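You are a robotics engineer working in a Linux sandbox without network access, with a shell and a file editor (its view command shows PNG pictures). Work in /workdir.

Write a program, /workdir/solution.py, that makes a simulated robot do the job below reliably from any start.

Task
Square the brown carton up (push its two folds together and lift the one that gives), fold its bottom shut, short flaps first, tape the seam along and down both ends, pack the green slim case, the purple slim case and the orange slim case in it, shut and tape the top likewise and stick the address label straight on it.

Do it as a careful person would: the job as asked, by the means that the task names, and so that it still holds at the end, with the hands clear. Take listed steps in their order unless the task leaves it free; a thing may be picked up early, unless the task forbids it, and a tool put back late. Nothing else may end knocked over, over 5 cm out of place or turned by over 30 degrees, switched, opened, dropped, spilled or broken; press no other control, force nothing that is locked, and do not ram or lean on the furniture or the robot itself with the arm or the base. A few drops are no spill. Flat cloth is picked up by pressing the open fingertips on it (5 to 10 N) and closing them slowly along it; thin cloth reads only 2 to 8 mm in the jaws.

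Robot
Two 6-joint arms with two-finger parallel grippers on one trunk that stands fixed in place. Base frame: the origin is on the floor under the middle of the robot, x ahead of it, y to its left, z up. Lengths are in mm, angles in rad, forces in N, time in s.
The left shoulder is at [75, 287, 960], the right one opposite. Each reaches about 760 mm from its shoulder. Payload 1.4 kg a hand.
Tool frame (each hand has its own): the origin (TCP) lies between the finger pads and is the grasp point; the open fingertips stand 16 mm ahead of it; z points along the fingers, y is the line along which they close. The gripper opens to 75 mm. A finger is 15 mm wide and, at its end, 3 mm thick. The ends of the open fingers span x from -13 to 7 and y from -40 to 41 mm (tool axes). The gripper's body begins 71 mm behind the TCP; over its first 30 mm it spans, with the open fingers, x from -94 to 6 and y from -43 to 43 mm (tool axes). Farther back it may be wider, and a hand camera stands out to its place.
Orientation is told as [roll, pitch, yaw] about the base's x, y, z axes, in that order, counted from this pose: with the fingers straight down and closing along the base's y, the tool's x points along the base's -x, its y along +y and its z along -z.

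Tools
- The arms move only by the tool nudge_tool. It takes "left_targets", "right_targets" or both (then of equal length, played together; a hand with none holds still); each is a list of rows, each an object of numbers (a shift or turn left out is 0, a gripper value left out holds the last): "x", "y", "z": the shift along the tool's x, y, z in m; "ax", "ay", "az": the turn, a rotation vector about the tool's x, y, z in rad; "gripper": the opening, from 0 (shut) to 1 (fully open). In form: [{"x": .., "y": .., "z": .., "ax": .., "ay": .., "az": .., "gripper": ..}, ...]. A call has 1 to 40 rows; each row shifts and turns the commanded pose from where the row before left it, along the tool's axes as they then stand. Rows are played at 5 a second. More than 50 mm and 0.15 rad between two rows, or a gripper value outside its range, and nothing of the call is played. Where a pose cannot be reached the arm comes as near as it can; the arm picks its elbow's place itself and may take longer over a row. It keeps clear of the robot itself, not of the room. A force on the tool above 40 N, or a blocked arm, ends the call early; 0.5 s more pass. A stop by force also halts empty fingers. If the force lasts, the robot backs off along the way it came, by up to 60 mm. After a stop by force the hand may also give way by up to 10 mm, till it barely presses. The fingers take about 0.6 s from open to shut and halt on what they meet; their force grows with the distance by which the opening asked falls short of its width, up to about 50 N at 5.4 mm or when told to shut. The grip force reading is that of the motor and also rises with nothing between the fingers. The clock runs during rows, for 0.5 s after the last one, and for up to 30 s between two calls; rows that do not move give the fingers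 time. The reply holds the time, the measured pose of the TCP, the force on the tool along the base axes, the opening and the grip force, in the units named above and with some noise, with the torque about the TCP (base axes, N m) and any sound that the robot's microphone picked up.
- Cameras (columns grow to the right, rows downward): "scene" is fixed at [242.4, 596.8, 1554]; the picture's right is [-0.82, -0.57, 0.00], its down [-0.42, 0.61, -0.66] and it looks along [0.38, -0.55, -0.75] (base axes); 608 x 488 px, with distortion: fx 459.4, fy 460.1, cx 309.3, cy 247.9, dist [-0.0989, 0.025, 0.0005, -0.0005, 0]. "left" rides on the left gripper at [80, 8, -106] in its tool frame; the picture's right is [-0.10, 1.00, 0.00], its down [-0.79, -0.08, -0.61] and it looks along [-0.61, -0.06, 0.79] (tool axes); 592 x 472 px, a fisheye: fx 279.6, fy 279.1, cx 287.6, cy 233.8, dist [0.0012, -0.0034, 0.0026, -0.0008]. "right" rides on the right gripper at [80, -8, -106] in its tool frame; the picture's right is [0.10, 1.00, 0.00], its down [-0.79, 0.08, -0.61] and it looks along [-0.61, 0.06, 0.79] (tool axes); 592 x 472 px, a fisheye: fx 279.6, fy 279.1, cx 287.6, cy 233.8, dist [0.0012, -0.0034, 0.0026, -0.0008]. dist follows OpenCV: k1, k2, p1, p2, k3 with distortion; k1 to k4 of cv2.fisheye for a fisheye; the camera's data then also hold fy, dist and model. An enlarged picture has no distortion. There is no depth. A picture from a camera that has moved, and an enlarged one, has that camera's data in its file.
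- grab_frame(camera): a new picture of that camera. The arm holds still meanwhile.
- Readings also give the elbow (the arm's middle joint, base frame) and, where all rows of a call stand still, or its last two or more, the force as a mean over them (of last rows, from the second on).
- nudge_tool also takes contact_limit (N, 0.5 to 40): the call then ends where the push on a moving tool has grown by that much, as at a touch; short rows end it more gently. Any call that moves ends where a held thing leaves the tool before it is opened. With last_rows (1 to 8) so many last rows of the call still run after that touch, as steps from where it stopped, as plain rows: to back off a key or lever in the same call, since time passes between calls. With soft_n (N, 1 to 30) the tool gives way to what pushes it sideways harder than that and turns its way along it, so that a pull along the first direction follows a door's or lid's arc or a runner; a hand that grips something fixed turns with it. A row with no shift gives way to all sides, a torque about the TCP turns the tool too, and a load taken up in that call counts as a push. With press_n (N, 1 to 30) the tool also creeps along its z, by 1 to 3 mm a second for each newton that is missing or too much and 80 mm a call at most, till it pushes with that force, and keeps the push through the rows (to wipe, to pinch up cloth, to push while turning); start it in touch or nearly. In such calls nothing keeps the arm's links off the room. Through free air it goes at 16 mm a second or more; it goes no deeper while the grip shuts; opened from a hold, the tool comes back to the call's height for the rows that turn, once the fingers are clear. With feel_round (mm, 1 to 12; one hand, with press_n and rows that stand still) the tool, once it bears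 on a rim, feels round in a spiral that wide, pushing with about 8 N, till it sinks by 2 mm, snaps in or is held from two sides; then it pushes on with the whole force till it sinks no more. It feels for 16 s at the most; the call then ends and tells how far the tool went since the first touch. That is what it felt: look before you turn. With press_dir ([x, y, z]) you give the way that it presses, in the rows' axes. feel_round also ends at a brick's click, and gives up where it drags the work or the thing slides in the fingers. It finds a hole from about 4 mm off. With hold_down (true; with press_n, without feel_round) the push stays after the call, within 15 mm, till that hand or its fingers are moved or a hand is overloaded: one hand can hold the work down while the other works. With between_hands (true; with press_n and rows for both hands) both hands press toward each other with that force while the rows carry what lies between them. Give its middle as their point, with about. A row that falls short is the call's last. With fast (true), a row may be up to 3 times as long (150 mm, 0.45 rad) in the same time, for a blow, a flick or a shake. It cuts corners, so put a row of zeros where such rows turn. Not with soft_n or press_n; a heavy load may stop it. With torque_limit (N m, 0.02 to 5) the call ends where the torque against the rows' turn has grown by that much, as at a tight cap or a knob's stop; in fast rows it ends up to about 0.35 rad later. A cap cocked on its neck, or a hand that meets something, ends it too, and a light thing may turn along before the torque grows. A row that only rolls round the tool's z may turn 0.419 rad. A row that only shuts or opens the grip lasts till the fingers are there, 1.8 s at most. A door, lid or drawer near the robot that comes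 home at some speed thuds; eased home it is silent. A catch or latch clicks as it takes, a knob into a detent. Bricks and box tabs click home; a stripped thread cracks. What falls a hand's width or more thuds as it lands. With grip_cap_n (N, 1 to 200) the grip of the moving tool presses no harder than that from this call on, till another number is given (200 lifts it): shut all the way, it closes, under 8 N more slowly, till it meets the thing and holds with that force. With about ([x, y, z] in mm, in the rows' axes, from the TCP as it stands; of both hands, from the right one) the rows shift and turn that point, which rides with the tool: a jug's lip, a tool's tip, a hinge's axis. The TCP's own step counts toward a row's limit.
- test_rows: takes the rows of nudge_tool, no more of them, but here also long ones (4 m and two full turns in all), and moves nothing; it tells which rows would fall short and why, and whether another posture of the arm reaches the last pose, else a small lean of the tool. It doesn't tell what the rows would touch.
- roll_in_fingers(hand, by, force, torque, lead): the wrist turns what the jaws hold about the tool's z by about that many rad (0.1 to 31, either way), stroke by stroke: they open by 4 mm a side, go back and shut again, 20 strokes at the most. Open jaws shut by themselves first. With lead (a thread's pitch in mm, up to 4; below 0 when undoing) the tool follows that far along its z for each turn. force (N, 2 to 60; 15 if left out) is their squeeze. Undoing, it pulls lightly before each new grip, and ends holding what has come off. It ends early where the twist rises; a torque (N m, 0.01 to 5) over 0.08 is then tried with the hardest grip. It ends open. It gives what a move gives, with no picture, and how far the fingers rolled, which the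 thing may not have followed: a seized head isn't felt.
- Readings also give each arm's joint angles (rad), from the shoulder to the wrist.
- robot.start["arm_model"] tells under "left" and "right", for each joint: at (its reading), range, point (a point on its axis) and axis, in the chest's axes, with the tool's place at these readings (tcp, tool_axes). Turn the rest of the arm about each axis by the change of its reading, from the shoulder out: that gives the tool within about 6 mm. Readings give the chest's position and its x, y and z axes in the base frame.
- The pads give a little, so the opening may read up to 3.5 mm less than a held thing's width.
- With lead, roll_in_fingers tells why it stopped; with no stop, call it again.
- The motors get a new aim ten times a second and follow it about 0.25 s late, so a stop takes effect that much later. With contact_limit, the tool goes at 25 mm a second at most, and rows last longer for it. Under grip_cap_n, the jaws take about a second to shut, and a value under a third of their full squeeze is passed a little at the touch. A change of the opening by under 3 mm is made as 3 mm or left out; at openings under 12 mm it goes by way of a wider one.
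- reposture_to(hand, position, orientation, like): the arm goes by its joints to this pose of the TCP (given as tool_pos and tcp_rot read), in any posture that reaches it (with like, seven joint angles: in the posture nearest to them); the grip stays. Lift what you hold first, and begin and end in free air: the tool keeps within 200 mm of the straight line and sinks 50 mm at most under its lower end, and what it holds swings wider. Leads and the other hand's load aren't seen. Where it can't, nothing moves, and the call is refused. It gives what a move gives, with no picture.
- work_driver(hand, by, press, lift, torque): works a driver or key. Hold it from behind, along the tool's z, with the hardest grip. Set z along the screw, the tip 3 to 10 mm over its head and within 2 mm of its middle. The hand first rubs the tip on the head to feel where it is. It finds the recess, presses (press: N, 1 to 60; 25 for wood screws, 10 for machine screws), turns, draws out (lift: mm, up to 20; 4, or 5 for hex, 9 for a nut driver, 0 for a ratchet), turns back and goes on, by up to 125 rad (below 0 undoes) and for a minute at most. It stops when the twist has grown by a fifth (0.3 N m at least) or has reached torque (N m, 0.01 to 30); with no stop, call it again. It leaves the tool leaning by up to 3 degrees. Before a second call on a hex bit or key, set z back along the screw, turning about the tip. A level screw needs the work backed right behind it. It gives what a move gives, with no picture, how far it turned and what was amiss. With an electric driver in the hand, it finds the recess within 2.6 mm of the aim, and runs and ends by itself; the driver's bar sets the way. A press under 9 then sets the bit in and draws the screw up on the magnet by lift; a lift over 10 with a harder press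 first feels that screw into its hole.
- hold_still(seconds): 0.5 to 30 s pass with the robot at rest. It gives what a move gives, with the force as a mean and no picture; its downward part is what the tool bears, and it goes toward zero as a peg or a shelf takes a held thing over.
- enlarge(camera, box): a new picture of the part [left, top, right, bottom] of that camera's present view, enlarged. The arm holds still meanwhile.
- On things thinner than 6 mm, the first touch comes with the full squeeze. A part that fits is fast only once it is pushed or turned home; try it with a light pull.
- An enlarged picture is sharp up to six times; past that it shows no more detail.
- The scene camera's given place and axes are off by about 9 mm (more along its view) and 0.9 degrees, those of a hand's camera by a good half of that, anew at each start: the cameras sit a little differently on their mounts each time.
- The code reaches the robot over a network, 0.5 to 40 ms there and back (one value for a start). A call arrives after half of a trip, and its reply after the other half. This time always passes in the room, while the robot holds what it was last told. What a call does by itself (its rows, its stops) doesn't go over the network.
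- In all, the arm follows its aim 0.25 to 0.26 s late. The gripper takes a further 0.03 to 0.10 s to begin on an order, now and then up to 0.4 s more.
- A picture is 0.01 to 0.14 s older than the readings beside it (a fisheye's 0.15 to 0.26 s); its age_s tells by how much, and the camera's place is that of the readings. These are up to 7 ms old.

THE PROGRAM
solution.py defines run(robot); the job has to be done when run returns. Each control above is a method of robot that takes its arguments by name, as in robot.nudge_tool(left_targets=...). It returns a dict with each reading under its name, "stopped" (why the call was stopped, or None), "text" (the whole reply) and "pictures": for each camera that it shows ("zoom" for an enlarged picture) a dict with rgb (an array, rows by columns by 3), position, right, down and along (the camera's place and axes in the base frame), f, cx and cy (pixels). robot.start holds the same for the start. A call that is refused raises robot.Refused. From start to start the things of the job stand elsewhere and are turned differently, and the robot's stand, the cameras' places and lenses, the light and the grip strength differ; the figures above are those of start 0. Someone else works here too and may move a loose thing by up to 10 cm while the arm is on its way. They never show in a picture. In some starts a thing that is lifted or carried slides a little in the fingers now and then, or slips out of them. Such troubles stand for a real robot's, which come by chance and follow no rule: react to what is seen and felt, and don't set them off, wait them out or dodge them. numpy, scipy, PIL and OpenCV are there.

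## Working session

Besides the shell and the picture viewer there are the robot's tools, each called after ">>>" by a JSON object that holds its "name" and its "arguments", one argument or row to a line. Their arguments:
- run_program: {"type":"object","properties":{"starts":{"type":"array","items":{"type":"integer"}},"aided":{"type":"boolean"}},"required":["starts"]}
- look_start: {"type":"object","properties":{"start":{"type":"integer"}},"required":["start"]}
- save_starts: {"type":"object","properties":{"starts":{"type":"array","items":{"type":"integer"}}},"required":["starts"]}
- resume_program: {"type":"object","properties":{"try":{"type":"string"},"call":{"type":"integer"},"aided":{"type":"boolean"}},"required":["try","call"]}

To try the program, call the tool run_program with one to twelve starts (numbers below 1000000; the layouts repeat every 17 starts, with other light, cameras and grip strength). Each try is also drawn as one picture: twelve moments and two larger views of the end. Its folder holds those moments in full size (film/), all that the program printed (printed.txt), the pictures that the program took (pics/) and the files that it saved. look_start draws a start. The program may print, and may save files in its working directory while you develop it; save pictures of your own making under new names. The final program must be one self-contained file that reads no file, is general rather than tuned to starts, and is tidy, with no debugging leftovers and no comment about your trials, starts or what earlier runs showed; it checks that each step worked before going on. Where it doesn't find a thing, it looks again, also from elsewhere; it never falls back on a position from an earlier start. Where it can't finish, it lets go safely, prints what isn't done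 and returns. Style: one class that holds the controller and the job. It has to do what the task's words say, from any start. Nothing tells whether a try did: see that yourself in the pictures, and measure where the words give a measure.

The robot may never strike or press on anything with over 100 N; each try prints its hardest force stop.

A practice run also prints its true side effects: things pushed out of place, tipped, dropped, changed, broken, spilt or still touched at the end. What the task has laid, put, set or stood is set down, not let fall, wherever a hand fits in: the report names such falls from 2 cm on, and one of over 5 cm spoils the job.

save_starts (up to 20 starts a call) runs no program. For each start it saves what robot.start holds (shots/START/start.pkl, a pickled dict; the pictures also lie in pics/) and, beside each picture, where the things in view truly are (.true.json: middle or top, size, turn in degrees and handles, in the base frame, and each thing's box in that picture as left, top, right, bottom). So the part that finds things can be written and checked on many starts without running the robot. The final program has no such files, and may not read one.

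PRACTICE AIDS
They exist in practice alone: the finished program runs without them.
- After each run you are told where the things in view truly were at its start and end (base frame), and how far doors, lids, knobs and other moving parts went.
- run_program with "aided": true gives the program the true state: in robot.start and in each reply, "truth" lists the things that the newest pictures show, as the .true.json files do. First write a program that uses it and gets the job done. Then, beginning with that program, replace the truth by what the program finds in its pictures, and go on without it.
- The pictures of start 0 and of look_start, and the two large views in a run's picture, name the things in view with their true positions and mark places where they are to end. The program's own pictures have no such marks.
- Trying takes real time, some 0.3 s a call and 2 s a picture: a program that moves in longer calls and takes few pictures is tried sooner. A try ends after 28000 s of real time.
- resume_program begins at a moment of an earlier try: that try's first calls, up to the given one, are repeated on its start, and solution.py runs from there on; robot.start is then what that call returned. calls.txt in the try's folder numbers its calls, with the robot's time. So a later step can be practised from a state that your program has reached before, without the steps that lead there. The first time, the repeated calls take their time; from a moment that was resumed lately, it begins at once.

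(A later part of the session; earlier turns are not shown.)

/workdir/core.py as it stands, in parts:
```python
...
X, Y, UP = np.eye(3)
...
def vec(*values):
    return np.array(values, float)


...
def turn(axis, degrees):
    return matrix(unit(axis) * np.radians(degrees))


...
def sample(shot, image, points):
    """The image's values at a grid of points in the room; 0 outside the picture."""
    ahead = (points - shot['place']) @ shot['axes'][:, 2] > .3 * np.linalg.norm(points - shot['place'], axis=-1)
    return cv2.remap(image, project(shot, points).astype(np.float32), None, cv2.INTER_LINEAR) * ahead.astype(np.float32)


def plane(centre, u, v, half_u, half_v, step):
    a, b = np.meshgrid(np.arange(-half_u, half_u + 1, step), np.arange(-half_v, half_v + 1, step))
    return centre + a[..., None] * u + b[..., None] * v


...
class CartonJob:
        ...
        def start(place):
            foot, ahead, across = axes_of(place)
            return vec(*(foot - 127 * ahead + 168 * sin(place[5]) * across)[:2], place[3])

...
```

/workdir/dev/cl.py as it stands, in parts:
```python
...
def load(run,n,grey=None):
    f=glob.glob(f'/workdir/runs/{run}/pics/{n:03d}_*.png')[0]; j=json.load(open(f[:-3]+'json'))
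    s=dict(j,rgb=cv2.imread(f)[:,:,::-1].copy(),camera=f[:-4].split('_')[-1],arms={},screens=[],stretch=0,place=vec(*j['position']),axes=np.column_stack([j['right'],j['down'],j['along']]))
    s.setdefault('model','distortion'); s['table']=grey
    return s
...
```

```bash
cd /workdir; cat src/90_pack.py src/91_label.py
```

```text
    # ---- Turning the carton over and packing it ----

    def turn_over(self):
        """Pinches the long walls under the carton's centre of weight and lifts, so that it swings onto its bottom."""
        pinched = self.pinched
        first = self.come_to(lambda: self.find_carton(SHUT)[[0, 1, 3]], lambda found: pinched(found, -16, 200, 55))
        last = self.packing
        self.together(pinched(first, -16, 102, 30), pinched(first, -16, 102, 10))
        self.settle(*HANDS, within=2.5)
        self.together(pinched(first, -16, 102, 0, 2), pinched(first, -16, 102, 0, 9), step=5)
        self.require(abs(length(self.point('left') - self.point('right')) - 180) < 12, 'the fingertips missed the walls')
        for height in (130, 160, 190):
            self.together(pinched(first, -16, height, 0, 9), step=8, rest=2)
            self.require(length(self.point('left') - self.point('right')) > 168, 'the fingertips slid off the walls')
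        self.together(pinched((first + last) / 2, -22, 190, 0, 9), pinched(last, -30, 180, 0, 9), step=8, swing=3, rest=4)
        self.together(*(pinched(last, along, height, 0, 9) for along, height in ((-30, 135), (-8, 112), (16, 84))), step=6)
        self.together(pinched(last, 16, 86, 0, 1), pinched(last, 16, 95, 35), pinched(last, 0, 210, 60), step=15)
        self.park(*HANDS)
        self.places['carton'] = vec(*last[:2], self.table + 52.3, last[2], 90, 0, 0, 0, 0)

    def tape_is_up(self):
        return np.median(self.see_tape(np.r_[self.box()[0][:2], self.table + 189])[1]) > .25

    def set_upright(self):
        """Turns the carton onto its taped bottom, from whichever side it stands or lies on."""
        if not self.lies_open(90):
            self.places['carton'][[2, 4]] = self.table + 136.5, 0
            self.find_carton(SHUT)
            if self.tape_is_up():
                self.turn_over()
        if self.lies_open(90):
            self.stand_up()
        self.places['carton'][[2, 4]] = self.table + 52.3, 90
        self.find_carton(OPEN)
        self.require(not self.tape_is_up(), 'the carton did not turn over')

    def on_case(self, place, height=0., grip=None, along=22, least=0):
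        """The right hand on a lying case, leaned toward its shoulder no more than it has to be."""
        middle, ahead, _ = axes_of(place)
        middle[2] = self.table + 16 + height
        back = unit((60 - middle[0], -300 - middle[1], 0))
        ahead *= np.sign(ahead @ (.6 * back - Y))
        return self.roomiest('right', [Aim(middle + along * ahead, leaned(ahead, lean * back), TIP, grip=grip)
                                       for lean in range(least, 46, 2)], .05)

    def is_at_hand(self, place, leeway=0):
        """Whether the upright hand reaches a case here, clear of the label's feeder and of the carton being packed."""
        aim, carton = self.on_case(place, 0, 68), vec(*self.packing[:2], self.table + 52.3, self.packing[2])
        return aim.R[2, 2] < -cos(7 + leeway) and self.clearance('right', aim, 'address label', carton=carton) > 6 - leeway

    def draw_case(self, name):
        """Draws a case by one fingertip toward the right shoulder and past the carton, which makes way if need be."""

        def on_top(place, height=0.):
            return self.on_case(place, 22 + height, 0, 0, 16)

        self.find_carton()
        if min(self.clearance('right', on_top(self.places[name], height), 'carton') for height in (0, 90)) < 10:
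            self.bring(self.packing + (0, 90, 0))
        place = self.come_to(lambda: self.find(name), lambda found: {'right': on_top(found, 90)})
        way = unit((60 - place[0], -300 - place[1] - 3 * max(place[1] + 190 - self.packing[1], 0), 0, 0))
        place = place - 4 * way
        self.go('right', on_top(place, 12))
        self.settle('right', within=3)
        self.touch({'right': on_top(place, -4)}, -UP, 5)
        self.places[name] = place + way * np.clip(self.reach_to(place) - 470, 45, 110)
        goal = on_top(self.places[name], self.point('right')[2] - self.table - 38)
        self.go('right', shifted(goal, force=2 * way[:3] - 5 * UP), step=8)
        self.lift_off('right', by=100 * UP)
        self.park('right')

    @staticmethod
    def reach_to(place):
        return length(place[:2] - (60, -300))

    def in_carton(self, aside, height, grip=None):
        """The right hand's fingertips at this height over the table, its body clear of the carton's flaps."""
        middle, u, v = self.box()
        pitch, ahead = (np.interp(height, (70, 120, 170, 220), column) for column in ((-2, 3, 13, 20), (-7, -2, 8, 8)))
        middle[2] = self.table + height
        lean = np.interp(aside, (-36, -10, 10, 38), (12, 0, 0, -7))
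        return self.roomiest('right', [Aim(middle + ahead * u + aside * v, leaned(-u, lean * v - (pitch + more) * u), grip=grip)
                                       for more in range(0, 16, 2)], .03)

    def take_case(self, name):
        for _ in range(6):
            if self.is_at_hand(self.find(name)):
                break
            self.draw_case(name)
        self.bring(self.packing, 25)
        place = self.come_to(lambda: self.find(name), lambda found: {'right': self.on_case(found, 110, 68)})
        self.require(self.is_at_hand(place, 6), f'the {name} lies out of reach')
        self.straddle('right', self.on_case(place, 35, 68), self.on_case(place, 0, 68), name)
        self.grip(['right'], 0, 25)
        self.require(33 < self.opening('right') < 58, f'the hand missed the {name}')
        self.held['right'] = name
        self.go('right', self.on_case(place, 30), self.on_case(place, 90), step=15)

    def case_in_fingers(self, name):
        """How far the held case has shifted along its length and out of the fingers, and how far it has tipped."""
        p, R = forward('right', self.joints('right'))
        shots = [dict(shot, screens=[]) for shot in self.looks()]
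        fits = [fit(shots, THINGS[name][0], lambda *sits: [held_case(*sits) @ R.T + p], (along, 0, 0), (10, 4, 4), 150)
                for along in (0, -40, 40)]
        sits, quality = max(fits, key=lambda found: found[1] - .002 * abs(found[0]).sum())
        return sits if quality > .4 else ZERO

    def beside_carton(self):
        _, u, v = self.box()
        return shifted(self.in_carton(0, 255), -200 * v - 40 * u)

    def put_case_back(self, name):
        self.go('right', self.beside_carton(), by_joints=True)
        along, deep, _ = self.case_in_fingers(name)
        aims = [self.on_case(self.places[name], height + max(deep, 0), along=22 - along) for height in (120, 25, -2, 110)]
        self.go('right', aims[0], by_joints=True)
        self.go('right', *aims[1:3], step=10)
        self.grip(['right'], 68)
        self.go('right', aims[3])

    def put_case(self, name, aside):
        """Lowers the held case to the carton's floor, or else onto the cases that lie there, and lets it go."""
        self.go('right', self.beside_carton(), by_joints=True)
        self.go('right', self.in_carton(0, 255))
        self.require((abs(self.case_in_fingers(name) - (4, 0, 0)) < (16, 14, 14)).all(), f'the {name} lies badly in the fingers')
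        earlier = self.places['carton']
        if (abs(self.find_carton(cameras=('scene', 'left')) - earlier)[:4] < (8, 8, 1, 3)).all():
            self.places['carton'] = earlier
        for heights in (255, 220, 170), (120, 80):
            self.go('right', *(self.in_carton(aside, height) for height in heights), step=15)
            self.settle('right', within=3)
            self.require(self.has_arrived('right', 10), f'the {name} met the carton')
        for nudge in (0, 5, -5, 10, -10, 0):
            self.go('right', self.in_carton(aside + nudge, 62), self.in_carton(aside + nudge, 40), step=6)
            if self.point('right')[2] < self.table + 51:
                self.go('right', self.in_carton(aside + nudge, 21), step=6)
            if self.point('right')[2] < self.table + 38:
                break
        self.require(self.point('right')[2] < self.table + 72, f'the {name} did not go into the carton')
        self.held['right'] = None
        self.aim_here('right')
        self.grip(['right'], self.opening('right') + 11 if len(self.packed) < 2 else max(self.opening('right') + 5, 52))
        self.leave_carton()
        self.grip(['right'], 0, 25)
        if self.opening('right') > 20:
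            self.held['right'] = name
            raise RuntimeError(f'the {name} stuck in the fingers')

    def leave_carton(self):
        """Takes the right hand up out of the carton, if it is in it."""
        along, aside, _ = self.on_carton('right')
        if abs(along) < 100 and abs(aside) < 75:
            for heights, grip in ((62, 110), None), ((140, 170, 220), None if self.held['right'] else 0):
                if heights := [height for height in heights if self.table + height > self.point('right')[2]]:
                    self.go('right', *(self.in_carton(aside, height, grip) for height in heights), step=14)

    def look_inside(self):
        """Notes which cases lie on the carton's floor, and how far to the left of its middle."""
        self.go('right', self.in_carton(0, 255, 0), by_joints=True)
        self.go('right', self.in_carton(0, 225), rest=2)
        shot, (middle, u, v) = self.look('right'), self.box()
        starts = [np.r_[(middle + 15 * u + aside * v)[:2], self.table + 7, self.places['carton'][3]] for aside in (-55, 0, 55)]
        for name in CASES:
            place, quality = max((fit([shot], THINGS[name][0], case_shape, start, (8, 8, 0, 4), 130) for start in starts),
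                                 key=lambda found: found[1])
            if quality > .4 and (abs((place[:3] - middle) @ np.c_[u, v]) < (70, 85)).all():
                self.packed[name] = (place[:3] - middle) @ v
        return sorted(self.packed.values())

    def spread_cases(self, aside):
        """Goes down beside the packed cases and opens the fingers in the middle, which pushes the cases to the walls."""
        self.go('right', *(self.in_carton(aside, height, 0) for height in (170, 120, 55)))
        self.settle('right', within=2)
        self.go('right', self.in_carton(aside, 19), step=8)
        self.require(self.point('right')[2] < self.table + 34, 'the fingers found no gap between the cases')
        self.go('right', *(self.in_carton(0, 21, opening) for opening in (20, 35, 48, 56)), rest=4)
        self.grip(['right'], 45)
        self.leave_carton()

    def pack(self):
        """Lays a case along each long wall and the third one between them."""
        self.bring(self.packing)
        spreads = 0
        for _ in range(7):
            taken = self.look_inside()
            if len(taken) == 3:
                return self.park('right')
            if spreads < 2 and len(taken) == 2 and 62 < taken[1] - taken[0] < 111:
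                self.spread_cases(np.mean(taken))
                spreads += 1
            elif spreads < 2 and len(taken) == 1 and abs(taken[0]) < 24:
                self.spread_cases(-36 if taken[0] > 0 else 38)
                spreads += 1
            else:
                name = min(set(CASES) - set(self.packed), key=lambda name: self.reach_to(self.places[name]))
                self.park('right')
                self.take_case(name)
                self.put_case(name, np.mean(taken) if len(taken) == 2 else -36 if taken and taken[0] > 0 else 38)
        raise RuntimeError('the cases did not all go in')

    # ---- Labelling ----

    @staticmethod
    def pinch(p, ahead, pitch, grip=None):
        """The right hand's fingertips at p, one above the other, pointing ahead and down by `pitch`."""
        z, x = ahead * cos(pitch) - UP * sin(pitch), cross(ahead, UP)
        return Aim(p, np.column_stack([x, cross(z, x), z]), grip=grip)

    def at_feeder(self, back, up, pitch=20, grip=None):
        """The right hand at the end of the label that stands out from its feeder."""
        middle, ahead, _ = axes_of(self.places['address label'])
        middle[2] = self.table + 75 + up
        return self.pinch(middle - (42 + back) * ahead, ahead, pitch, grip)

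    def on_label(self, along, aside, height):
        middle, u, v = self.box()
        return Aim(middle + along * u + (43 + aside) * v + (52.5 + height) * UP, leaned(v, 15 * v - 8 * u), grip=0)

    def take_label(self):
        """Pinches the label's free end and peels it off."""
        self.come_to(lambda: self.find('address label'), lambda _: {'right': self.at_feeder(40, 60, 45, 30)})
        self.go('right', self.at_feeder(35, 8, 25))
        self.settle('right', within=2)
        self.go('right', self.at_feeder(0, 0), step=10)
        self.settle('right', within=2)
        self.grip(['right'], 0)
        self.held['right'] = 'address label'
        self.go('right', *(self.at_feeder(*stage) for stage in ((0, 12), (5, 40, 25), (15, 80, 30), (25, 130, 30))), step=8)

    def put_label_back(self):
        self.go('right', self.at_feeder(0, 130, 30), by_joints=True)
        self.go('right', self.at_feeder(0, 50, 25), self.at_feeder(0, 4), step=8)
        self.grip(['right'], 20)
        self.go('right', self.at_feeder(40, 4), self.at_feeder(40, 130, 45), step=10)

    def label_in_fingers(self):
        """How far the label is shifted and twisted in the fingers."""
        p, R = forward('right', self.joints('right'))

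        def see(shots):
            shots = [dict(shot, screens=[]) for shot in shots]
            sits, quality = fit(shots, 'white', lambda *sits: [held_label(*sits) @ R.T + p], ZERO, (4, 4, 3), 110)
            return sits if quality > .55 else None

        sits = self.search(see, ('scene', 'left'))
        if sits is None:
            self.held['right'] = None
            raise RuntimeError('the label is not in the fingers')
        return sits

    def lay_label(self):
        """Lays the label along the seam on the left flap, far end first."""
        aside = along = twist = 0.

        def over_place(back, height, grip=None):
            middle, u, v = self.box()
            aim = self.pinch(middle - (42 + back) * u + 43 * v + (52.5 + height) * UP, u, 30, grip)
            return aim._replace(R=aim.R @ turn(Y, -twist), at=TIP + (aside, 0, along))

        self.find_carton(SHUT, cameras=('scene', 'left'))
        self.go('right', shifted(over_place(0, 115), -130 * self.box()[2]), over_place(0, 95))
        self.find_carton(cameras=('scene', 'left'))
        self.go('left', self.on_label(120, -40, 125), by_joints=True, rest=2)
        aside, along, twist = self.label_in_fingers()
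        self.go('right', over_place(-12, 80))
        self.settle('right', within=1.5)
        self.go('right', over_place(-14, 58), over_place(-4, 35), over_place(0, 14), step=8)
        self.go('left', self.on_label(35, 30, 70), by_joints=True)
        self.touch({'left': self.on_label(35, 0, 10)}, -UP, 6)
        self.go('right', over_place(0, 19, 14), rest=4)
        self.held['right'], self.labelled = None, True
        self.go('right', over_place(15, 16), over_place(40, 16), step=6)
        self.go('right', over_place(50, 60), shifted(over_place(30, 120), -120 * self.box()[2]))
        self.lift_off('left')
        self.park('right')

    def press_label(self):
        """Presses the label down all over, from its middle line outward."""
        self.go('left', self.on_label(35, 0, 60), by_joints=True)
        self.touch({'left': self.on_label(35, 0, 10)}, -UP, 6)
        top = self.on_carton('left')[2]
        self.lift_off('left', by=15 * UP)
        for aside, way in (0, -1), (-26, 1), (26, -1):
            dabs = [self.on_label(way * along, aside, top) for along in (-45, -22, 0, 22, 45)]
            self.go('left', *(shifted(dab, up * UP, force=-force * UP) for dab in dabs
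                              for up, force in ((12, 0), (0, 0), (0, 7), (0, 7), (0, 0), (12, 0))), step=12)
        self.retreat('left')
        self.park('left')

    def label_is_on(self):
        """Looks whether the label lies on the carton's top, in line with its edges."""
        shots, carton, (middle, _, v) = self.looks(), self.places['carton'], self.box()
        place, quality = fit(shots, 'white', label_shape, np.r_[middle + 43 * v - 22.5 * UP, carton[3]], (10, 10, 0, 3), 130)
        carton = self.match(standing_shape, [carton], STANDING_STEPS, [dict(shot, screens=label_shape(*place)) for shot in shots])
        if quality < .6 or carton is None:
            return False
        middle, u, v = axes_of(carton)
        return abs(place[3] - carton[3]) < 8 and (abs((place[:3] - middle) @ np.c_[u, v]) < (56, 54)).all()

    def label(self):
        if not self.labelled:
            self.take_label()
            self.lay_label()
        self.press_label()
        self.require(self.label_is_on(), 'the label does not lie straight on the carton')
```

```bash
cd /workdir; ls shots | tr '\n' ' '; echo; cat dev/lay.py | head -60; echo ------; cat dev/lay2.py | head -60; echo -----; cat dev/tab.py | head -40; echo ----; cat dev/h.py
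```

```text
0 1 10 11 12 13 14 15 16 2 25 3 32 4 42 5 59 6 7 76 8 9 
import sys; sys.path.insert(0,'/workdir/dev')
from base import *
def truth(s):
    th={}
    for c in ['scene','left','right']:
        for t in json.load(open(f'/workdir/shots/{s}/pics/000_{c}.true.json'))['things']: th.setdefault(t['name'],t)
    return th
if __name__=='__main__':
    ims=[]
    for s in range(17):
        d=pickle.load(open(f'/workdir/shots/{s}/start.pkl','rb')); c=d['pictures']['scene']; k=3.4
        X,Y=np.meshgrid(np.arange(900,0,-k),np.arange(800,-500,-k),indexing='ij')
        u=project(c,np.stack([X,Y,X*0+742],-1).reshape(-1,3)).reshape(*X.shape,2).astype(np.float32)
        im=cv2.remap(c['rgb'][:,:,::-1],u[...,0],u[...,1],cv2.INTER_LINEAR)
        px=lambda p:(int((800-p[1])/k),int((900-p[0])/k))
        for n,t in truth(s).items():
            if 'centre' in t and 'size' in t and 'carton ' not in n:
                R=Rz(D(t['yaw'])); a,b_=t['size'][0]/2,t['size'][1]/2; x0=-a
                if n=='brown carton': a=280;b_=137
                cv2.polylines(im,[np.array([px(t['centre']+R@V(x,y,0)) for x,y in((x0,-b_),(a,-b_),(a,b_),(x0,b_))])],True,(0,255,0) if 'carton' in n else (0,255,255),1)
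        for x in (300,430): cv2.line(im,px((x,800)),px((x,-500)),(255,0,0),1)
        for y in (0,400): cv2.line(im,px((0,y)),px((900,y)),(255,0,0),1)
        cv2.putText(im,str(s),(5,25),0,.9,(0,0,255),2); ims.append(im)
    ims+=[ims[0]*0]*3
    cv2.imwrite('/workdir/dev/a.png',np.vstack([np.hstack(ims[r*5:r*5+5]) for r in range(4)]))
------
from core import *
import json,sys
ks=[int(a) for a in sys.argv[1:]]; S=.42; tiles=[]
for k in ks:
    T={t['name']:t for f in('scene','left','right') for t in json.load(open(f'/workdir/shots/{k}/pics/000_{f}.true.json'))['things']}
    import pickle; st=pickle.load(open(f'/workdir/shots/{k}/start.pkl','rb')); sh=st['pictures']['scene']
    sh=dict(sh,place=np.array(sh['position']),axes=np.c_[sh['right'],sh['down'],sh['along']],stretch=0,camera='scene')
    g=plane(vec(500,80,745),-Y,-X,560,380,1/S); im=np.dstack([sample(sh,sh['rgb'][:,:,c].astype(np.float32),g) for c in(2,1,0)]).astype(np.uint8).copy()
    P=lambda p:(int((640-p[1])*S),int((880-p[0])*S))
    for v in range(200,900,100): cv2.line(im,P((v,640)),P((v,625)),(0,255,255)); cv2.putText(im,str(v),P((v,620)),0,.3,(0,255,255))
    for v in range(-400,700,200): cv2.putText(im,str(v),P((130,v+20)),0,.3,(0,255,255))
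    cv2.putText(im,str(k),(200,20),0,.7,(0,0,255),2); tiles.append(im)
while len(tiles)%3: tiles.append(tiles[0]*0)
cv2.imwrite('/workdir/dev/a.png',np.vstack([np.hstack(tiles[i:i+3]) for i in range(0,len(tiles),3)]))
-----
import json,glob,pickle,numpy as np,cv2
ims=[]
for s in range(17):
    th={}
    for c in ['scene','left','right']:
        for t in json.load(open(f'shots/{s}/pics/000_{c}.true.json'))['things']:
            th.setdefault(t['name'],t)
    d=pickle.load(open(f'shots/{s}/start.pkl','rb'))
    print('==',s,'cam',d['pictures']['scene']['position'],d['pictures']['scene']['along'],d['pictures']['scene']['f'],d['pictures']['scene']['rgb'].shape,'chest',d['chest position'], d['left_tool_pos'],d['right_tool_pos'])
    for n,t in th.items():
        if 'flap' in n or 'wall' in n: continue
        print('   ',n,{k:v for k,v in t.items() if k not in('name','box')})
    im=d['pictures']['scene']['rgb'][:,:,::-1].copy()
    cv2.putText(im,str(s),(10,30),0,1,(0,0,255),2)
    ims.append(cv2.resize(im,(608,488)))
ims.append(ims[0]*0)
for k in range(3):
    cv2.imwrite(f'dev/m{k}.png',np.vstack([np.hstack(ims[k*6+r*3:k*6+r*3+3]) for r in range(2)]))
----
"""dev harness: logging, pictures, truth, checkpoints"""
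import sys,os,pickle,copy,inspect,time,traceback
sys.path[:0]=['/workdir','/workdir/dev']
_src=''.join(open(f).read() for f in sorted(__import__('glob').glob('/workdir/src/[0-9]*.py')))
open('core_used.py','w').write(_src); sys.path.insert(0,os.getcwd()); sys.dont_write_bytecode=True
from core_used import *
np.set_printoptions(precision=1,suppress=True,linewidth=200)
def I(v): return str(np.round(np.asarray(v,float)).astype(int).tolist()).replace(' ','')
SKIP=('robot','lf','tf')
class Dev(CartonJob):
    def __init__(s,robot,resume=None):
        s.n=0; s.lf=open('log.txt','w'); s.tf=open('trace.txt','w'); s.truth={}; s.fresh={}
        CartonJob.__init__(s,robot); s.note(robot.start)
        if resume:
            t,c=resume; d=pickle.load(open(f'/workdir/runs/{t}/ck{c}.pk','rb')); s.__dict__.update(d); s.reading.update({k:v for k,v in robot.start.items() if k!='pictures'})
            for f in d.get('extra',{}): pass
    def note(s,r):
        if r.get('truth') is not None:
            s.fresh={t['name']:t for t in r['truth']}; s.truth.update(s.fresh)
    def log(s,*a): print(*a,file=s.lf,flush=True); print('==',*a,file=s.tf,flush=True)
    def ck(s,tag=''):
        pickle.dump({k:v for k,v in s.__dict__.items() if k not in SKIP},open(f'ck{s.n}.pk','wb')); s.log('CK',s.n,tag,'t%.0f'%s.reading['clock'])
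    def call(s,control,**k):
        r=CartonJob.call(s,control,**k); s.n+=1; s.note(r)
        if control=='nudge_tool' and s.held['left']:
            o=[]
            for h in HANDS:
                (p,R),(p2,R2)=forward(h,s.sent[h]),forward(h,s.motors(h)); o+=[I(p-p2),'%.0f %.2f'%(length(p-p2),length(rotvec(R@R2.T))),'F',s.reading[h+'_force'],'%.1f'%length(vec(*s.reading[h+'_force']))]
            print('      lag',s.n,len(k.get('left_targets',[])),*o,'STOP' if r['stopped'] else '',file=s.tf)
        for l in r['text'].split('\n'):
            if not l.startswith(('clock','stops so','left_','right_','chest','left joints','right joints')) and l.strip() and control!='grab_frame': (s.log if not l.startswith('heard') else lambda *a:print(*a,file=s.tf))('  #%d>>'%s.n,l[:170])
        return r
    def where(s):
        return '<'.join(f'{f.function}:{f.lineno}' for f in inspect.stack(0)[2:6] if f.function not in('go','together','move','grip','run','<module>','look','where'))[:60]
    def move(s,left=None,right=None,**k):
        try: CartonJob.move(s,left,right,**k)
        finally:
            for h,w in zip(HANDS,(left,right)):
                if w:
                    a=s.aim[h]; R=forward(h,s.joints(h))[1]
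                    print(f"#{s.n} t{s.reading['clock']:.0f} {s.where()} {h[0]} p{I(s.point(h))} e{I(s.point(h)-a.p)} r{I(np.degrees(rotvec(R@a.R.T)))} F{I(s.push(h))} g{s.opening(h):.0f} m{s.slack(h,a):.2f}",file=s.tf,flush=True)
    def look(s,camera,name=None):
        shot=CartonJob.look(s,camera); nm=f'p{s.n:03d}_{name or camera}'
        if not getattr(s,'nopics',0):
            cv2.imwrite(nm+'.png',shot['rgb'][:,:,::-1]); pickle.dump(dict(shot,truth=s.fresh,where=s.where()),open(nm+'.pkl','wb'))
        return shot
    def T(s,name=''): return s.truth[('brown carton '+name).strip()]
    def flaps(s,end='bottom'): return ' '.join('%s%.0f'%(n[0],s.truth.get(f'brown carton {n} {end} flap',{'now':-99})['now']) for n in('left','right','front','back'))+' sq%.0f'%s.T('left wall')['now']
    def spot(s,name,shots,near=None):
        p=CartonJob.spot(s,name,shots,near); tn={'flat carton':'brown carton','tape gun':'red tape gun'}.get(name,name.replace(' case',' slim case')); t=s.truth.get(tn); o=''
        if t and p is not None:
            c=vec(*t['centre']); yaw=t['yaw']
            if name=='flat carton': c=c+turn(UP,yaw)@vec(85,0,0)
            if name=='tape gun': c=c+turn(UP,yaw)@vec(-91,-16,0)
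            if name in('flat carton','address label'): yaw+=90
            o='d'+I([*(p[:2]-c[:2]),(p[3]-yaw+90)%180-90])
        print('spot',name,None if p is None else I(p),o,'q%.2f'%QL[-1],file=s.tf if p is not None else s.lf,flush=True); return p
    def match(s,shape,g,*a,**k):
        p=CartonJob.match(s,shape,g,*a,**k); print('follow#%d'%s.n,shape.__name__,None if p is None else I(p),'q',np.round(QL[-len(g):],2).tolist(),'l',np.round(LL[-len(g):],2).tolist(),s.tru(),file=s.tf if p is not None or 'lies_open' in s.where() else s.lf,flush=True); return p
    def tru(s):
        try:
            f,k,l,r=(vec(*s.T(n)['centre']) for n in('','back wall','left wall','right wall')); c=(f+k+l+r)/4; v=f-k; v*=np.sign(v[1])
            return 'TRUE '+I([*c,heading(v)-90])+' B '+s.flaps()+' T '+s.flaps('top')[:-5]
        except KeyError: return 'TRUE ?'
import core_used as _C
QL=[0];LL=[0]; _fit,_lo=_C.fit,_C.leftover
def _f(*a,**k):
    r=_fit(*a,**k); QL.append(float(r[1])); return r
def _l(*a,**k):
    r=_lo(*a,**k); LL.append(float(r)); return r
_C.fit,_C.leftover=_f,_l
def steps(s,*names):
    for n in names:
        getattr(s,n)(); s.ck(n+' '+s.tru())
def go(robot,fn,resume=None,cls=Dev):
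    s=cls(robot,resume)
    try: fn(s)
    except Exception as e: s.log('EXC',repr(e),[f'{f.name}:{f.lineno}' for f in traceback.extract_tb(e.__traceback__)[1:]]); print('EXC',repr(e)[:150])
def auto(robot,plan,redo=0,cls=Dev):
    """plan: list of step names or callables; a resumed run goes on after the step of its checkpoint"""
    import glob
    res=None
    if robot.start['clock']>1:
        c=[]
        for f in sorted(glob.glob('/workdir/runs/*/ck*.pk'))[::-1][:400]:
            try: d=pickle.load(open(f,'rb')); r=d['reading']
            except Exception: continue
            c.append((abs(r['clock']-robot.start['clock'])/10+sum(length(vec(*r[h+'_tool_pos'])-robot.start[h+'_tool_pos']) for h in HANDS),len(c),f,d['n']))
        e,_,f,n=min(c); res=f.split('/')[-2],n
    def main(s):
        if res: s.log('resumed',res,'%.2f'%e)
        k=plan.count(0)
        for i,st in list(enumerate(plan))[k:]:
            s.nopics=st=='calibrate'
            if isinstance(st,str): n,*a=st.split(':'); getattr(s,n)(*a)
            else: st(s)
            s.stage=i+1; s.ck((st if isinstance(st,str) else st.__name__)+' '+s.tru())
    go(robot,main,res,cls)
def _fo(s,hand,flap,a,b,_f=CartonJob.fold_on):
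    try: _f(s,hand,flap,a,b)
    finally:
        if s.truth: s.note(s.call('grab_frame',camera='scene')); print('   ',flap,b,'tw',s.twists[flap],s.tru(),file=s.tf)
Dev.fold_on=_fo
def _ro(s,aim,n,f,_f=CartonJob.roll):
    k=len(s.sounds); r=_f(s,aim,n,f); c,u,v=s.box(); B=np.c_[u,v,UP]
    snd=[x[7:] for x in s.sounds[k:]]
    print('    roll',I((s.point('left')-c-52.5*UP)@B),I(s.push('left')@B),I((s.point('right')-c-52.5*UP)@B),snd,troller(s) if s.truth and DEEP[0] and (DEEP[0]>1 or n[2]<.5 or s.on_carton('left')[0]>80) else '',file=s.tf); return r
DEEP=[0]
def troller(s):
    s.note(s.call('grab_frame',camera='scene')); t=s.fresh.get('red tape gun')
    if not t or 'centre' not in t: return '?'
    try:
        z=forward('left',s.joints('left'))[1][:,2]; a=unit(vec(*t['centre'])-t['handles'][0]); b=unit(cross(z,a)); x=a*cos(9.7)+b*sin(9.7); y=cross(z,x); p=vec(*t['centre'])+141.5*x+50.5*y
        f,k,l,r=(vec(*s.T(n)['centre']) for n in('','back wall','left wall','right wall')); c=(f+k+l+r)/4; v=unit(f-k); v*=np.sign(v[1]); u=unit(l-r); u*=np.sign(u[0]); w=cross(u,v)
        return 'T'+I((p-c-52.5*w)@np.c_[u,v,w])+' tilt%.0f'%np.degrees(u[2])
    except Exception as e: return repr(e)
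Dev.roll=_ro
def inhand(s):
    if not s.truth: return
    s.looks(('scene','left')); t=s.fresh.get('red tape gun')
    if t:
        p,R=forward('left',s.joints('left')); s.log('gun centre',I((vec(*t['centre'])-p)@R),'(45,-16,0) handle',[I((vec(*h)-p)@R) for h in t.get('handles',[])],'(-46,0,0) w',s.opening('left'))
def unfold(s,shot,name):
    m,u,v=s.box(); top=m+52.5*UP; o=[]
    for c,a,hl in((top-113.5*u-50*UP,UP,50),(top,u,114),(top+113.5*u-50*UP,-UP,50)):
        g=plane(c,a,v,hl,88,1); o.append(np.dstack([sample(shot,shot['rgb'][:,:,k].astype(np.float32),g) for k in(2,1,0)]))
    cv2.imwrite(name+'.png',np.hstack(o).astype(np.uint8))
def chk(s):
    s.find_carton((90,90,90,90)); m,u,v=s.box(); top=m+52.5*UP
    unfold(s,s.look('scene'),'u0')
    a=Aim(top+135*u+100*v+20*UP,leaned(u+.5*v,10*v)); s.go('left',shifted(a,60*UP),by_joints=True); s.go('left',a,rest=2); unfold(s,s.look('left'),'u1'); s.retreat('left'); s.park('left')
    a=Aim(top-125*u-100*v+20*UP,leaned(-u-.5*v,-10*v)); s.go('right',shifted(a,60*UP),by_joints=True); s.go('right',a,rest=2); unfold(s,s.look('right'),'u2'); s.retreat('right'); s.park('right')

def _cg(s,_f=CartonJob.check_gun):
    try: _f(s)
    finally: print('    gun',np.round(s.roller_at-ROLLER,1),'q%.2f'%QL[-1],file=s.tf)
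Dev.check_gun=_cg

def _w(name,ck=True):
    f=getattr(Dev,name)
    def g(s,*a,**k):
        s.nopics=name=='calibrate'
        try: r=f(s,*a,**k)
        except RuntimeError as e:
            if not getattr(e,'seen',0): e.seen=1; s.log('ERR #%d'%s.n,e,[f'{x.name}:{x.lineno}' for x in traceback.extract_tb(e.__traceback__)[1:] if x.name not in('g','require')],s.tru())
            raise
        if ck: s.ck(name+('' if r is None else '='+str(r))+' '+s.tru())
        else: print('--',name,r,file=s.tf)
        return r
    setattr(Dev,name,g)
for _n in 'calibrate set_up seal set_upright pack label let_go'.split(): _w(_n)
for _n in 'take_stock drag_flat square stand_up carry shove draw_case slide_gun fold_short_flaps hold_seam tape_near_end tape_seam tape_far_end lay_gun_down check_tape turn_over look_inside take_case put_case take_label lay_label label_is_on tape_is_up'.split(): _w(_n,False)
def full(robot,first=0,pre=None,last=99):
    """the whole job, or from step `first` of a resumed run"""
    def job(s):
        if pre: pre(s)
        st=s.steps(); s.steps=lambda:dict(list(st.items())[first:last]); 
        try: s.run()
        finally: del s.steps
    auto(robot,[job] if not first else [0,job])
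SKIP=SKIP+('steps',)
def _lf(s,_f=CartonJob.label_in_fingers):
    r=_f(s); print('    label in fingers',np.round(r,1),'q%.2f'%QL[-1],file=s.tf); return r
Dev.label_in_fingers=_lf
def _cf(s,name,_f=CartonJob.case_in_fingers):
    r=_f(s,name); t=s.fresh.get(name.replace(' case',' slim case')); p,R=forward('right',s.joints('right'))
    s.log('    case in fingers',name,np.round(r,1),np.round(QL[-3:],2).tolist(),t and I((vec(*t['centre'])-p)@R-TIP+(22,0,3))); return r
Dev.case_in_fingers=_cf
```

```bash
cd /workdir; ls runs | grep -E "start(8|25|42|59|76|93|110)$"; ls shots/8 shots/8/pics; python3 - <<'E'
import json
for c in ('scene','left','right'):
    d=json.load(open(f'/workdir/shots/8/pics/000_{c}.true.json'))
    print(c, json.dumps(d)[:3500]); print()
E
```

```text
111_start25
118_start25
130_start8
shots/8:
pics
start.pkl

shots/8/pics:
000_left.json
000_left.png
000_left.true.json
000_right.json
000_right.png
000_right.true.json
000_scene.json
000_scene.png
000_scene.true.json
scene {"time_s": 0.0, "things": [{"name": "brown carton", "centre": [258.0, 387.0, 742.0], "size": [220.0, 101.0, 4.0], "yaw": -76.0, "tilt": 0, "foot_top_z": [740.0, 743.0], "box": [162, 353, 190, 391]}, {"name": "green slim case", "centre": [320.0, -18.0, 759.0], "size": [154.0, 52.0, 38.0], "yaw": -43.0, "tilt": 0, "foot_top_z": [740.0, 778.0], "box": [370, 229, 403, 285]}, {"name": "brown carton inside", "top": [215.0, 376.0, 828.0], "size": [208.0, 158.0], "yaw": -76.0}, {"name": "purple slim case", "centre": [402.0, 20.0, 759.0], "size": [154.0, 52.0, 38.0], "yaw": -39.0, "tilt": 0, "foot_top_z": [740.0, 778.0], "box": [340, 214, 370, 266]}, {"name": "orange slim case", "centre": [565.0, 44.0, 759.0], "size": [154.0, 52.0, 38.0], "yaw": 174.0, "tilt": 0, "foot_top_z": [740.0, 778.0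]}, {"name": "address label", "centre": [470.0, 218.0, 815.0], "size": [76.0, 114.0, 0.0], "yaw": -76.0, "tilt": 0, "foot_top_z": [814.0, 816.0], "box": [238, 208, 280, 247]}, {"name": "brown carton right bottom flap", "centre": [217.0, 176.0, 745.0], "handles": [[176.0, 194.0, 744.0]], "moves": "turns", "axis": [-0.24, 0.97, -0.03], "pivot": [259.0, 186.0, 745.0], "now": -0.0, "shut_open": [90.0, 0.0]}, {"name": "brown carton back wall", "centre": [298.0, 222.0, 752.0], "moves": "turns", "axis": [-0.97, -0.24, 0.0], "pivot": [324.0, 115.0, 750.0], "now": 178.0, "shut_open": [90.0, 0.0], "box": [237, 267, 350, 333]}, {"name": "brown carton right wall", "centre": [304.0, 197.0, 745.0], "moves": "turns", "axis": [-0.97, -0.24, 0.0], "pivot": [284.0, 280.0, 743.0], "now": 2.0, "shut_open": [90.0, 0.0]}, {"name": "brown carton back bottom flap", "centre": [207.0, 199.0, 752.0], "handles": [[182.0, 157.0, 752.0]], "moves": "turns", "axis": [0.24, -0.97, 0.0], "pivot": [249.0, 210.0, 752.0], "now": 0.0, "shut_open": [90.0, 0.0], "box": [330, 287, 359, 306]}, {"name": "brown carton back top flap", "centre": [389.0, 244.0, 752.0], "handles": [[423.0, 252.0, 752.0]], "moves": "turns", "axis": [-0.24, 0.97, 0.0], "pivot": [347.0, 233.0, 752.0], "now": 0.0, "shut_open": [90.0, 0.0], "box": [217, 251, 280, 307]}, {"name": "brown carton left wall", "centre": [252.0, 411.0, 749.0], "moves": "turns", "axis": [-0.97, -0.24, 0.0], "pivot": [272.0, 328.0, 750.0], "now": 2.0, "shut_open": [90.0, 0.0], "box": [163, 309, 259, 390]}, {"name": "brown carton front bottom flap", "centre": [167.0, 365.0, 742.0], "handles": [[125.0, 391.0, 742.0]], "moves": "turns", "axis": [-0.24, 0.97, 0.0], "pivot": [209.0, 375.0, 742.0], "now": 0.0, "shut_open": [90.0, 0.0], "box": [191, 392, 229, 426]}, {"name":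 "brown carton left bottom flap", "centre": [165.0, 390.0, 749.0], "handles": [[137.0, 355.0, 750.0]], "moves": "turns", "axis": [0.24, -0.97, 0.03], "pivot": [207.0, 400.0, 749.0], "now": 0.0, "shut_open": [90.0, 0.0], "box": [188, 372, 227, 422]}, {"name": "brown carton front top flap", "centre": [349.0, 409.0, 742.0], "handles": [[383.0, 417.0, 742.0]], "moves": "turns", "axis": [0.24, -0.97, 0.0], "pivot": [307.0, 399.0, 742.0], "now": 0.0, "shut_open": [90.0, 0.0], "box": [146, 286, 238, 353]}, {"name": "brown carton left top flap", "centre": [340.0, 432.0, 749.0], "handles": [[373.0, 440.0, 749.0]], "moves": "turns", "axis": [-0.24, 0.97, -0.03], "pivot": [298.0, 422.0, 749.0], "now": 0.0, "shut_open": [90.0, 0.0], "box": [146, 286, 237, 353]}]}

left {"time_s": 0.0, "things": [{"name": "brown carton", "centre": [258.0, 387.0, 742.0], "size": [220.0, 101.0, 4.0], "yaw": -76.0, "tilt": 0, "foot_top_z": [740.0, 743.0]}, {"name": "green slim case", "centre": [320.0, -18.0, 759.0], "size": [154.0, 52.0, 38.0], "yaw": -43.0, "tilt": 0, "foot_top_z": [740.0, 778.0], "box": [95, 127, 144, 214]}, {"name": "brown carton inside", "top": [215.0, 376.0, 828.0], "size": [208.0, 158.0], "yaw": -76.0}, {"name": "purple slim case", "centre": [402.0, 20.0, 759.0], "size": [154.0, 52.0, 38.0], "yaw": -39.0, "tilt": 0, "foot_top_z": [740.0, 778.0], "box": [131, 167, 175, 247]}, {"name": "orange slim case", "centre": [565.0, 44.0, 759.0], "size": [154.0, 52.0, 38.0], "yaw": 174.0, "tilt": 0, "foot_top_z": [740.0, 778.0], "box": [171, 240, 193, 261]}, {"name": "address label", "centre": [470.0, 218.0, 815.0], "size": [76.0, 114.0, 0.0], "yaw": -76.0, "tilt": 0, "foot_top_z": [814.0, 816.0], "box": [230, 214, 298, 279]}, {"name": "brown carton right bottom flap", "centre": [217.0, 176.0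, 745.0], "handles": [[176.0, 194.0, 744.0]], "moves": "turns", "axis": [-0.24, 0.97, -0.03], "pivot": [259.0, 186.0, 745.0], "now": -0.0, "shut_open": [90.0, 0.0]}, {"name": "brown carton back wall", "centre": [298.0, 222.0, 752.0], "moves": "turns", "axis": [-0.97, -0.24, 0.0], "pivot": [324.0, 115.0, 750.0], "now": 178.0, "shut_open": [90.0, 0.0], "box": [164, 70, 332, 187]}, {"name": "brown carton right wall", "centre": [304.0, 197.0, 745.0], "moves": "turns", "axis": [-0.97, -0.24, 0.0], "pivot": [284.0, 280.0, 743.0], "now": 2.0, "shut_open": [90.0, 0.0]}, {"name": "brown carton back bottom flap", "centre": [207.0, 199.0, 752.0], "handles": [[182.0, 157.0, 752.0]], "moves": "turns", "axis": [0.24, -0.97, 0.0], "pivot": [249.0, 210.0, 752.0], "now": 0.0, "shut_open": [90.0, 0.0], "box": [134, 27, 305, 136]}, {"name": "brown carton back top flap", "centre": [389.0, 244.0, 752.0], "handles": [[423.0, 252.0, 752.0]], "moves": "turns", "axis": [-0.24, 0.97, 0.0], "pivot": [347.0, 233.0, 752.0], "now": 0.0, "shut_open": [90.0, 0.0], "box": [201, 137, 345, 224]}, {"name": "brown carton left wall", "centre": [252.0, 411.0, 749.0], "moves": "turns", "axis": [-0.97, -0.24, 0.0], "pivot": [272.0, 328.0, 750.0], "now": 2.0, "shut_open": [90.0, 0.0], "box": [306, 27, 440, 142]}, {"name": "brown carton front bottom flap", "centre": [167.0, 365.0, 742.0], "handles": [[125.0, 391.0, 742.0]], "moves": "turns", "axis": [-0.24, 0.97, 0.0], "pivot": [209.0, 375.0, 742.0], "now": 0.0, "shut_open": [90.0, 0.0], "box": [284, 26, 307, 70]}, {"name": "brown carton left bottom flap", "centre": [165.0, 390.0, 749.0], "handles": [[137.0, 355.0, 750.0]], "moves": "turns", "axis": [0.24, -0.97, 0.03], "pivot": [207.0, 400.0, 749.0], "now": 0.0, "shut_open": [90.0, 0.0], "box": [290, 7, 428, 84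]}, {"name": "brown carton front top flap", "centre": [349.0, 409.0, 742.0], "handles": [[383.0, 417.0, 742.0]], "moves": "turns", "axis": [0.24, -0.97, 0.0], "pivot": [307.0, 399.0, 742.0], "now": 0.0, "shut_open": [90.0, 0.0], "box": [328, 133, 440, 186]}, {"name": "brown carton left top flap", "centre": [340.0, 432.0, 749.0], "handles": [[373.0, 440.0, 749.0]], "moves": "turns", "axis": [-0.24, 0.97, -0.03], "pivot": [298.0, 422.0, 749.0], "now": 0.0, "shut_open": [90.0, 0.0], "box": [330, 90, 442, 185]}]}

right {"time_s": 0.0, "things": [{"name": "brown carton", "centre": [258.0, 387.0, 742.0], "size": [220.0, 101.0, 4.0], "yaw": -76.0, "tilt": 0, "foot_top_z": [740.0, 743.0]}, {"name": "green slim case", "centre": [320.0, -18.0, 759.0], "size": [154.0, 52.0, 38.0], "yaw": -43.0, "tilt": 0, "foot_top_z": [740.0, 778.0], "box": [213, 108, 339, 214]}, {"name": "brown carton inside", "top": [215.0, 376.0, 828.0], "size": [208.0, 158.0], "yaw": -76.0}, {"name": "purple slim case", "centre": [402.0, 20.0, 759.0], "size": [154.0, 52.0, 38.0], "yaw": -39.0, "tilt": 0, "foot_top_z": [740.0, 778.0], "box": [243, 177, 350, 271]}, {"name": "orange slim case", "centre": [565.0, 44.0, 759.0], "size": [154.0, 52.0, 38.0], "yaw": 174.0, "tilt": 0, "foot_top_z": [740.0, 778.0], "box": [268, 270, 320, 345]}, {"name": "address label", "centre": [470.0, 218.0, 815.0], "size": [76.0, 114.0, 0.0], "yaw": -76.0, "tilt": 0, "foot_top_z": [814.0, 816.0], "box": [438, 279, 456, 294]}, {"name": "brown carton right bottom flap", "centre": [217.0, 176.0, 745.0], "handles": [[176.0, 194.0, 744.0]], "moves": "turns", "axis": [-0.24, 0.97, -0.03], "pivot": [259.0, 186.0, 745.0], "now": -0.0, "shut_open": [90.0, 0.0], "box": [376, 70, 394, 142]}, {"name": "brown carton back wall", "centre": [298.0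, 222.0, 752.0], "moves": "turns", "axis": [-0.97, -0.24, 0.0], "pivot": [324.0, 115.0, 750.0], "now": 178.0, "shut_open": [90.0, 0.0], "box": [374, 126, 533, 222]}, {"name": "brown carton right wall", "centre": [304.0, 197.0, 745.0], "moves": "turns", "axis": [-0.97, -0.24, 0.0], "pivot": [284.0, 280.0, 743.0], "now": 2.0, "shut_open": [90.0, 0.0], "box": [374, 144, 385, 213]}, {"name": "brown carton back bottom flap", "centre": [207.0, 199.0, 752.0], "handles": [[182.0, 157.0, 752.0]], "moves": "turns", "axis": [0.24, -0.97, 0.0], "pivot": [249.0, 210.0, 752.0], "now": 0.0, "shut_open": [90.0, 0.0], "box": [375, 54, 545, 167]}, {"name": "brown carton back top flap", "centre": [389.0, 244.0, 752.0], "handles": [[423.0, 252.0, 752.0]], "moves": "turns", "axis": [-0.24, 0.97, 0.0], "pivot": [347.0, 233.0, 752.0], "now": 0.0, "shut_open": [90.0, 0.0], "box": [382, 211, 509, 267]}, {"name": "brown carton left wall", "centre": [252.0, 411.0, 749.0], "moves": "turns", "axis": [-0.97, -0.24, 0.0], "pivot": [272.0, 328.0, 750.0], "now": 2.0, "shut_open": [90.0, 0.0], "box": [503, 137, 590, 218]}, {"name": "brown carton front bottom flap", "centre": [167.0, 365.0, 742.0], "handles": [[125.0, 391.0, 742.0]], "moves": "turns", "axis": [-0.24, 0.97, 0.0], "pivot": [209.0, 375.0, 742.0], "now": 0.0, "shut_open": [90.0, 0.0], "box": [514, 96, 544, 154]}, {"name": "brown carton left bottom flap", "centre": [165.0, 390.0, 749.0], "handles": [[137.0, 355.0, 750.0]], "moves": "turns", "axis": [0.24, -0.97, 0.03], "pivot": [207.0, 400.0, 749.0], "now": 0.0, "shut_open": [90.0, 0.0], "box": [515, 96, 593, 173]}, {"name": "brown carton front top flap", "centre": [349.0, 409.0, 742.0], "handles": [[383.0, 417.0, 742.0]], "moves": "turns", "axis": [0.24, -0.97, 0.0], "pivot": [307.0, 399.0, 742.0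], "now": 0.0, "shut_open": [90.0, 0.0], "box": [495, 214, 552, 256]}, {"name": "brown carton left top flap", "centre": [340.0, 432.0, 749.0], "handles": [[373.0, 440.0, 749.0]], "moves": "turns", "axis": [-0.24, 0.97, -0.03], "pivot": [298.0, 422.0, 749.0], "now": 0.0, "shut_open": [90.0, 0.0], "box": [495, 203, 569, 258]}]}
```

```bash
cd /workdir; cat > dev/lay3.py <<'E'
import sys; sys.path.insert(0,'/workdir')
from core import *
import json,pickle
ks=[int(a) for a in sys.argv[1:]]; S=.5; tiles=[]
for k in ks:
    T={t['name']:t for f in('scene','left','right') for t in json.load(open(f'/workdir/shots/{k}/pics/000_{f}.true.json'))['things']}
    st=pickle.load(open(f'/workdir/shots/{k}/start.pkl','rb')); sh=st['pictures']['scene']
    sh=dict(sh,place=np.array(sh['position']),axes=np.c_[sh['right'],sh['down'],sh['along']],stretch=0,camera='scene')
    g=plane(vec(450,250,742),-Y,-X,700,520,1/S); im=np.dstack([sample(sh,sh['rgb'][:,:,c].astype(np.float32),g) for c in(2,1,0)]).astype(np.uint8).copy()
    P=lambda p:(int((950-p[1])*S),int((970-p[0])*S))
    for v in range(0,1000,100): cv2.line(im,P((v,950)),P((v,930)),(0,255,255)); cv2.putText(im,str(v),P((v,925)),0,.35,(0,255,255))
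    for v in range(-400,1000,100): cv2.line(im,P((-70,v)),P((-50,v)),(0,255,255)); cv2.putText(im,str(v),P((-45,v+20)),0,.35,(0,255,255))
    for n,t in T.items():
        if 'centre' in t and 'size' in t and 'carton ' not in n:
            print(k,n,t['centre'],t['yaw'],t['size'],t.get('handles'))
            R=turn(UP,t['yaw']); a,b=t['size'][0]/2,t['size'][1]/2; x0=-a
            if n=='brown carton': a=280;b=137
            cv2.polylines(im,[np.array([P(t['centre']+R@vec(x,y,0)) for x,y in((x0,-b),(a,-b),(a,b),(x0,b))])],True,(0,255,0),1)
    for y in (300,-300): cv2.circle(im,P((60,y)),8,(0,0,255),2)
    cv2.putText(im,str(k),(300,20),0,.7,(0,0,255),2); tiles.append(im)
while len(tiles)%2: tiles.append(tiles[0]*0)
cv2.imwrite('/workdir/dev/a.png',np.vstack([np.hstack(tiles[i:i+2]) for i in range(0,len(tiles),2)]))
E
python3 dev/lay3.py 8 25 42 59 76 0
```

```text
8 brown carton [258.0, 387.0, 742.0] -76.0 [220.0, 101.0, 4.0] None
8 green slim case [320.0, -18.0, 759.0] -43.0 [154.0, 52.0, 38.0] None
8 purple slim case [402.0, 20.0, 759.0] -39.0 [154.0, 52.0, 38.0] None
8 orange slim case [565.0, 44.0, 759.0] 174.0 [154.0, 52.0, 38.0] None
8 address label [470.0, 218.0, 815.0] -76.0 [76.0, 114.0, 0.0] None
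25 brown carton [258.0, 387.0, 742.0] -76.0 [220.0, 101.0, 4.0] None
25 green slim case [320.0, -18.0, 759.0] -43.0 [154.0, 52.0, 38.0] None
25 purple slim case [402.0, 20.0, 759.0] -39.0 [154.0, 52.0, 38.0] None
25 orange slim case [565.0, 44.0, 759.0] 174.0 [154.0, 52.0, 38.0] None
25 address label [470.0, 218.0, 815.0] -76.0 [76.0, 114.0, 0.0] None
25 label feeder [496.0, 224.0, 777.0] -76.0 [120.0, 118.0, 75.0] None
42 green slim case [320.0, -18.0, 759.0] -43.0 [154.0, 52.0, 38.0] None
42 purple slim case [402.0, 20.0, 759.0] -39.0 [154.0, 52.0, 38.0] None
42 orange slim case [565.0, 44.0, 759.0] 174.0 [154.0, 52.0, 38.0] None
42 address label [470.0, 218.0, 815.0] -76.0 [76.0, 114.0, 0.0] None
42 leaflet [490.0, 528.0, 873.0] -46.0 [420.0, 193.0, 265.0] None
59 brown carton [258.0, 387.0, 742.0] -76.0 [220.0, 101.0, 4.0] None
59 green slim case [320.0, -18.0, 759.0] -43.0 [154.0, 52.0, 38.0] None
59 purple slim case [402.0, 20.0, 759.0] -39.0 [154.0, 52.0, 38.0] None
59 orange slim case [565.0, 44.0, 759.0] 174.0 [154.0, 52.0, 38.0] None
59 address label [470.0, 218.0, 815.0] -76.0 [76.0, 114.0, 0.0] None
76 brown carton [258.0, 387.0, 742.0] -76.0 [220.0, 101.0, 4.0] None
76 green slim case [320.0, -18.0, 759.0] -43.0 [154.0, 52.0, 38.0] None
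76 purple slim case [402.0, 20.0, 759.0] -39.0 [154.0, 52.0, 38.0] None
76 orange slim case [565.0, 44.0, 759.0] 174.0 [154.0, 52.0, 38.0] None
76 address label [470.0, 218.0, 815.0] -76.0 [76.0, 114.0, 0.0] None
0 brown carton [535.0, 235.0, 742.0] -90.0 [220.0, 101.0, 4.0] None
0 green slim case [399.0, -202.0, 759.0] -61.0 [154.0, 52.0, 38.0] None
0 purple slim case [501.0, -175.0, 759.0] -90.0 [154.0, 52.0, 38.0] None
0 orange slim case [604.0, -195.0, 759.0] 71.0 [154.0, 52.0, 38.0] None
0 address label [705.0, -180.0, 815.0] -90.0 [76.0, 114.0, 0.0] None
```

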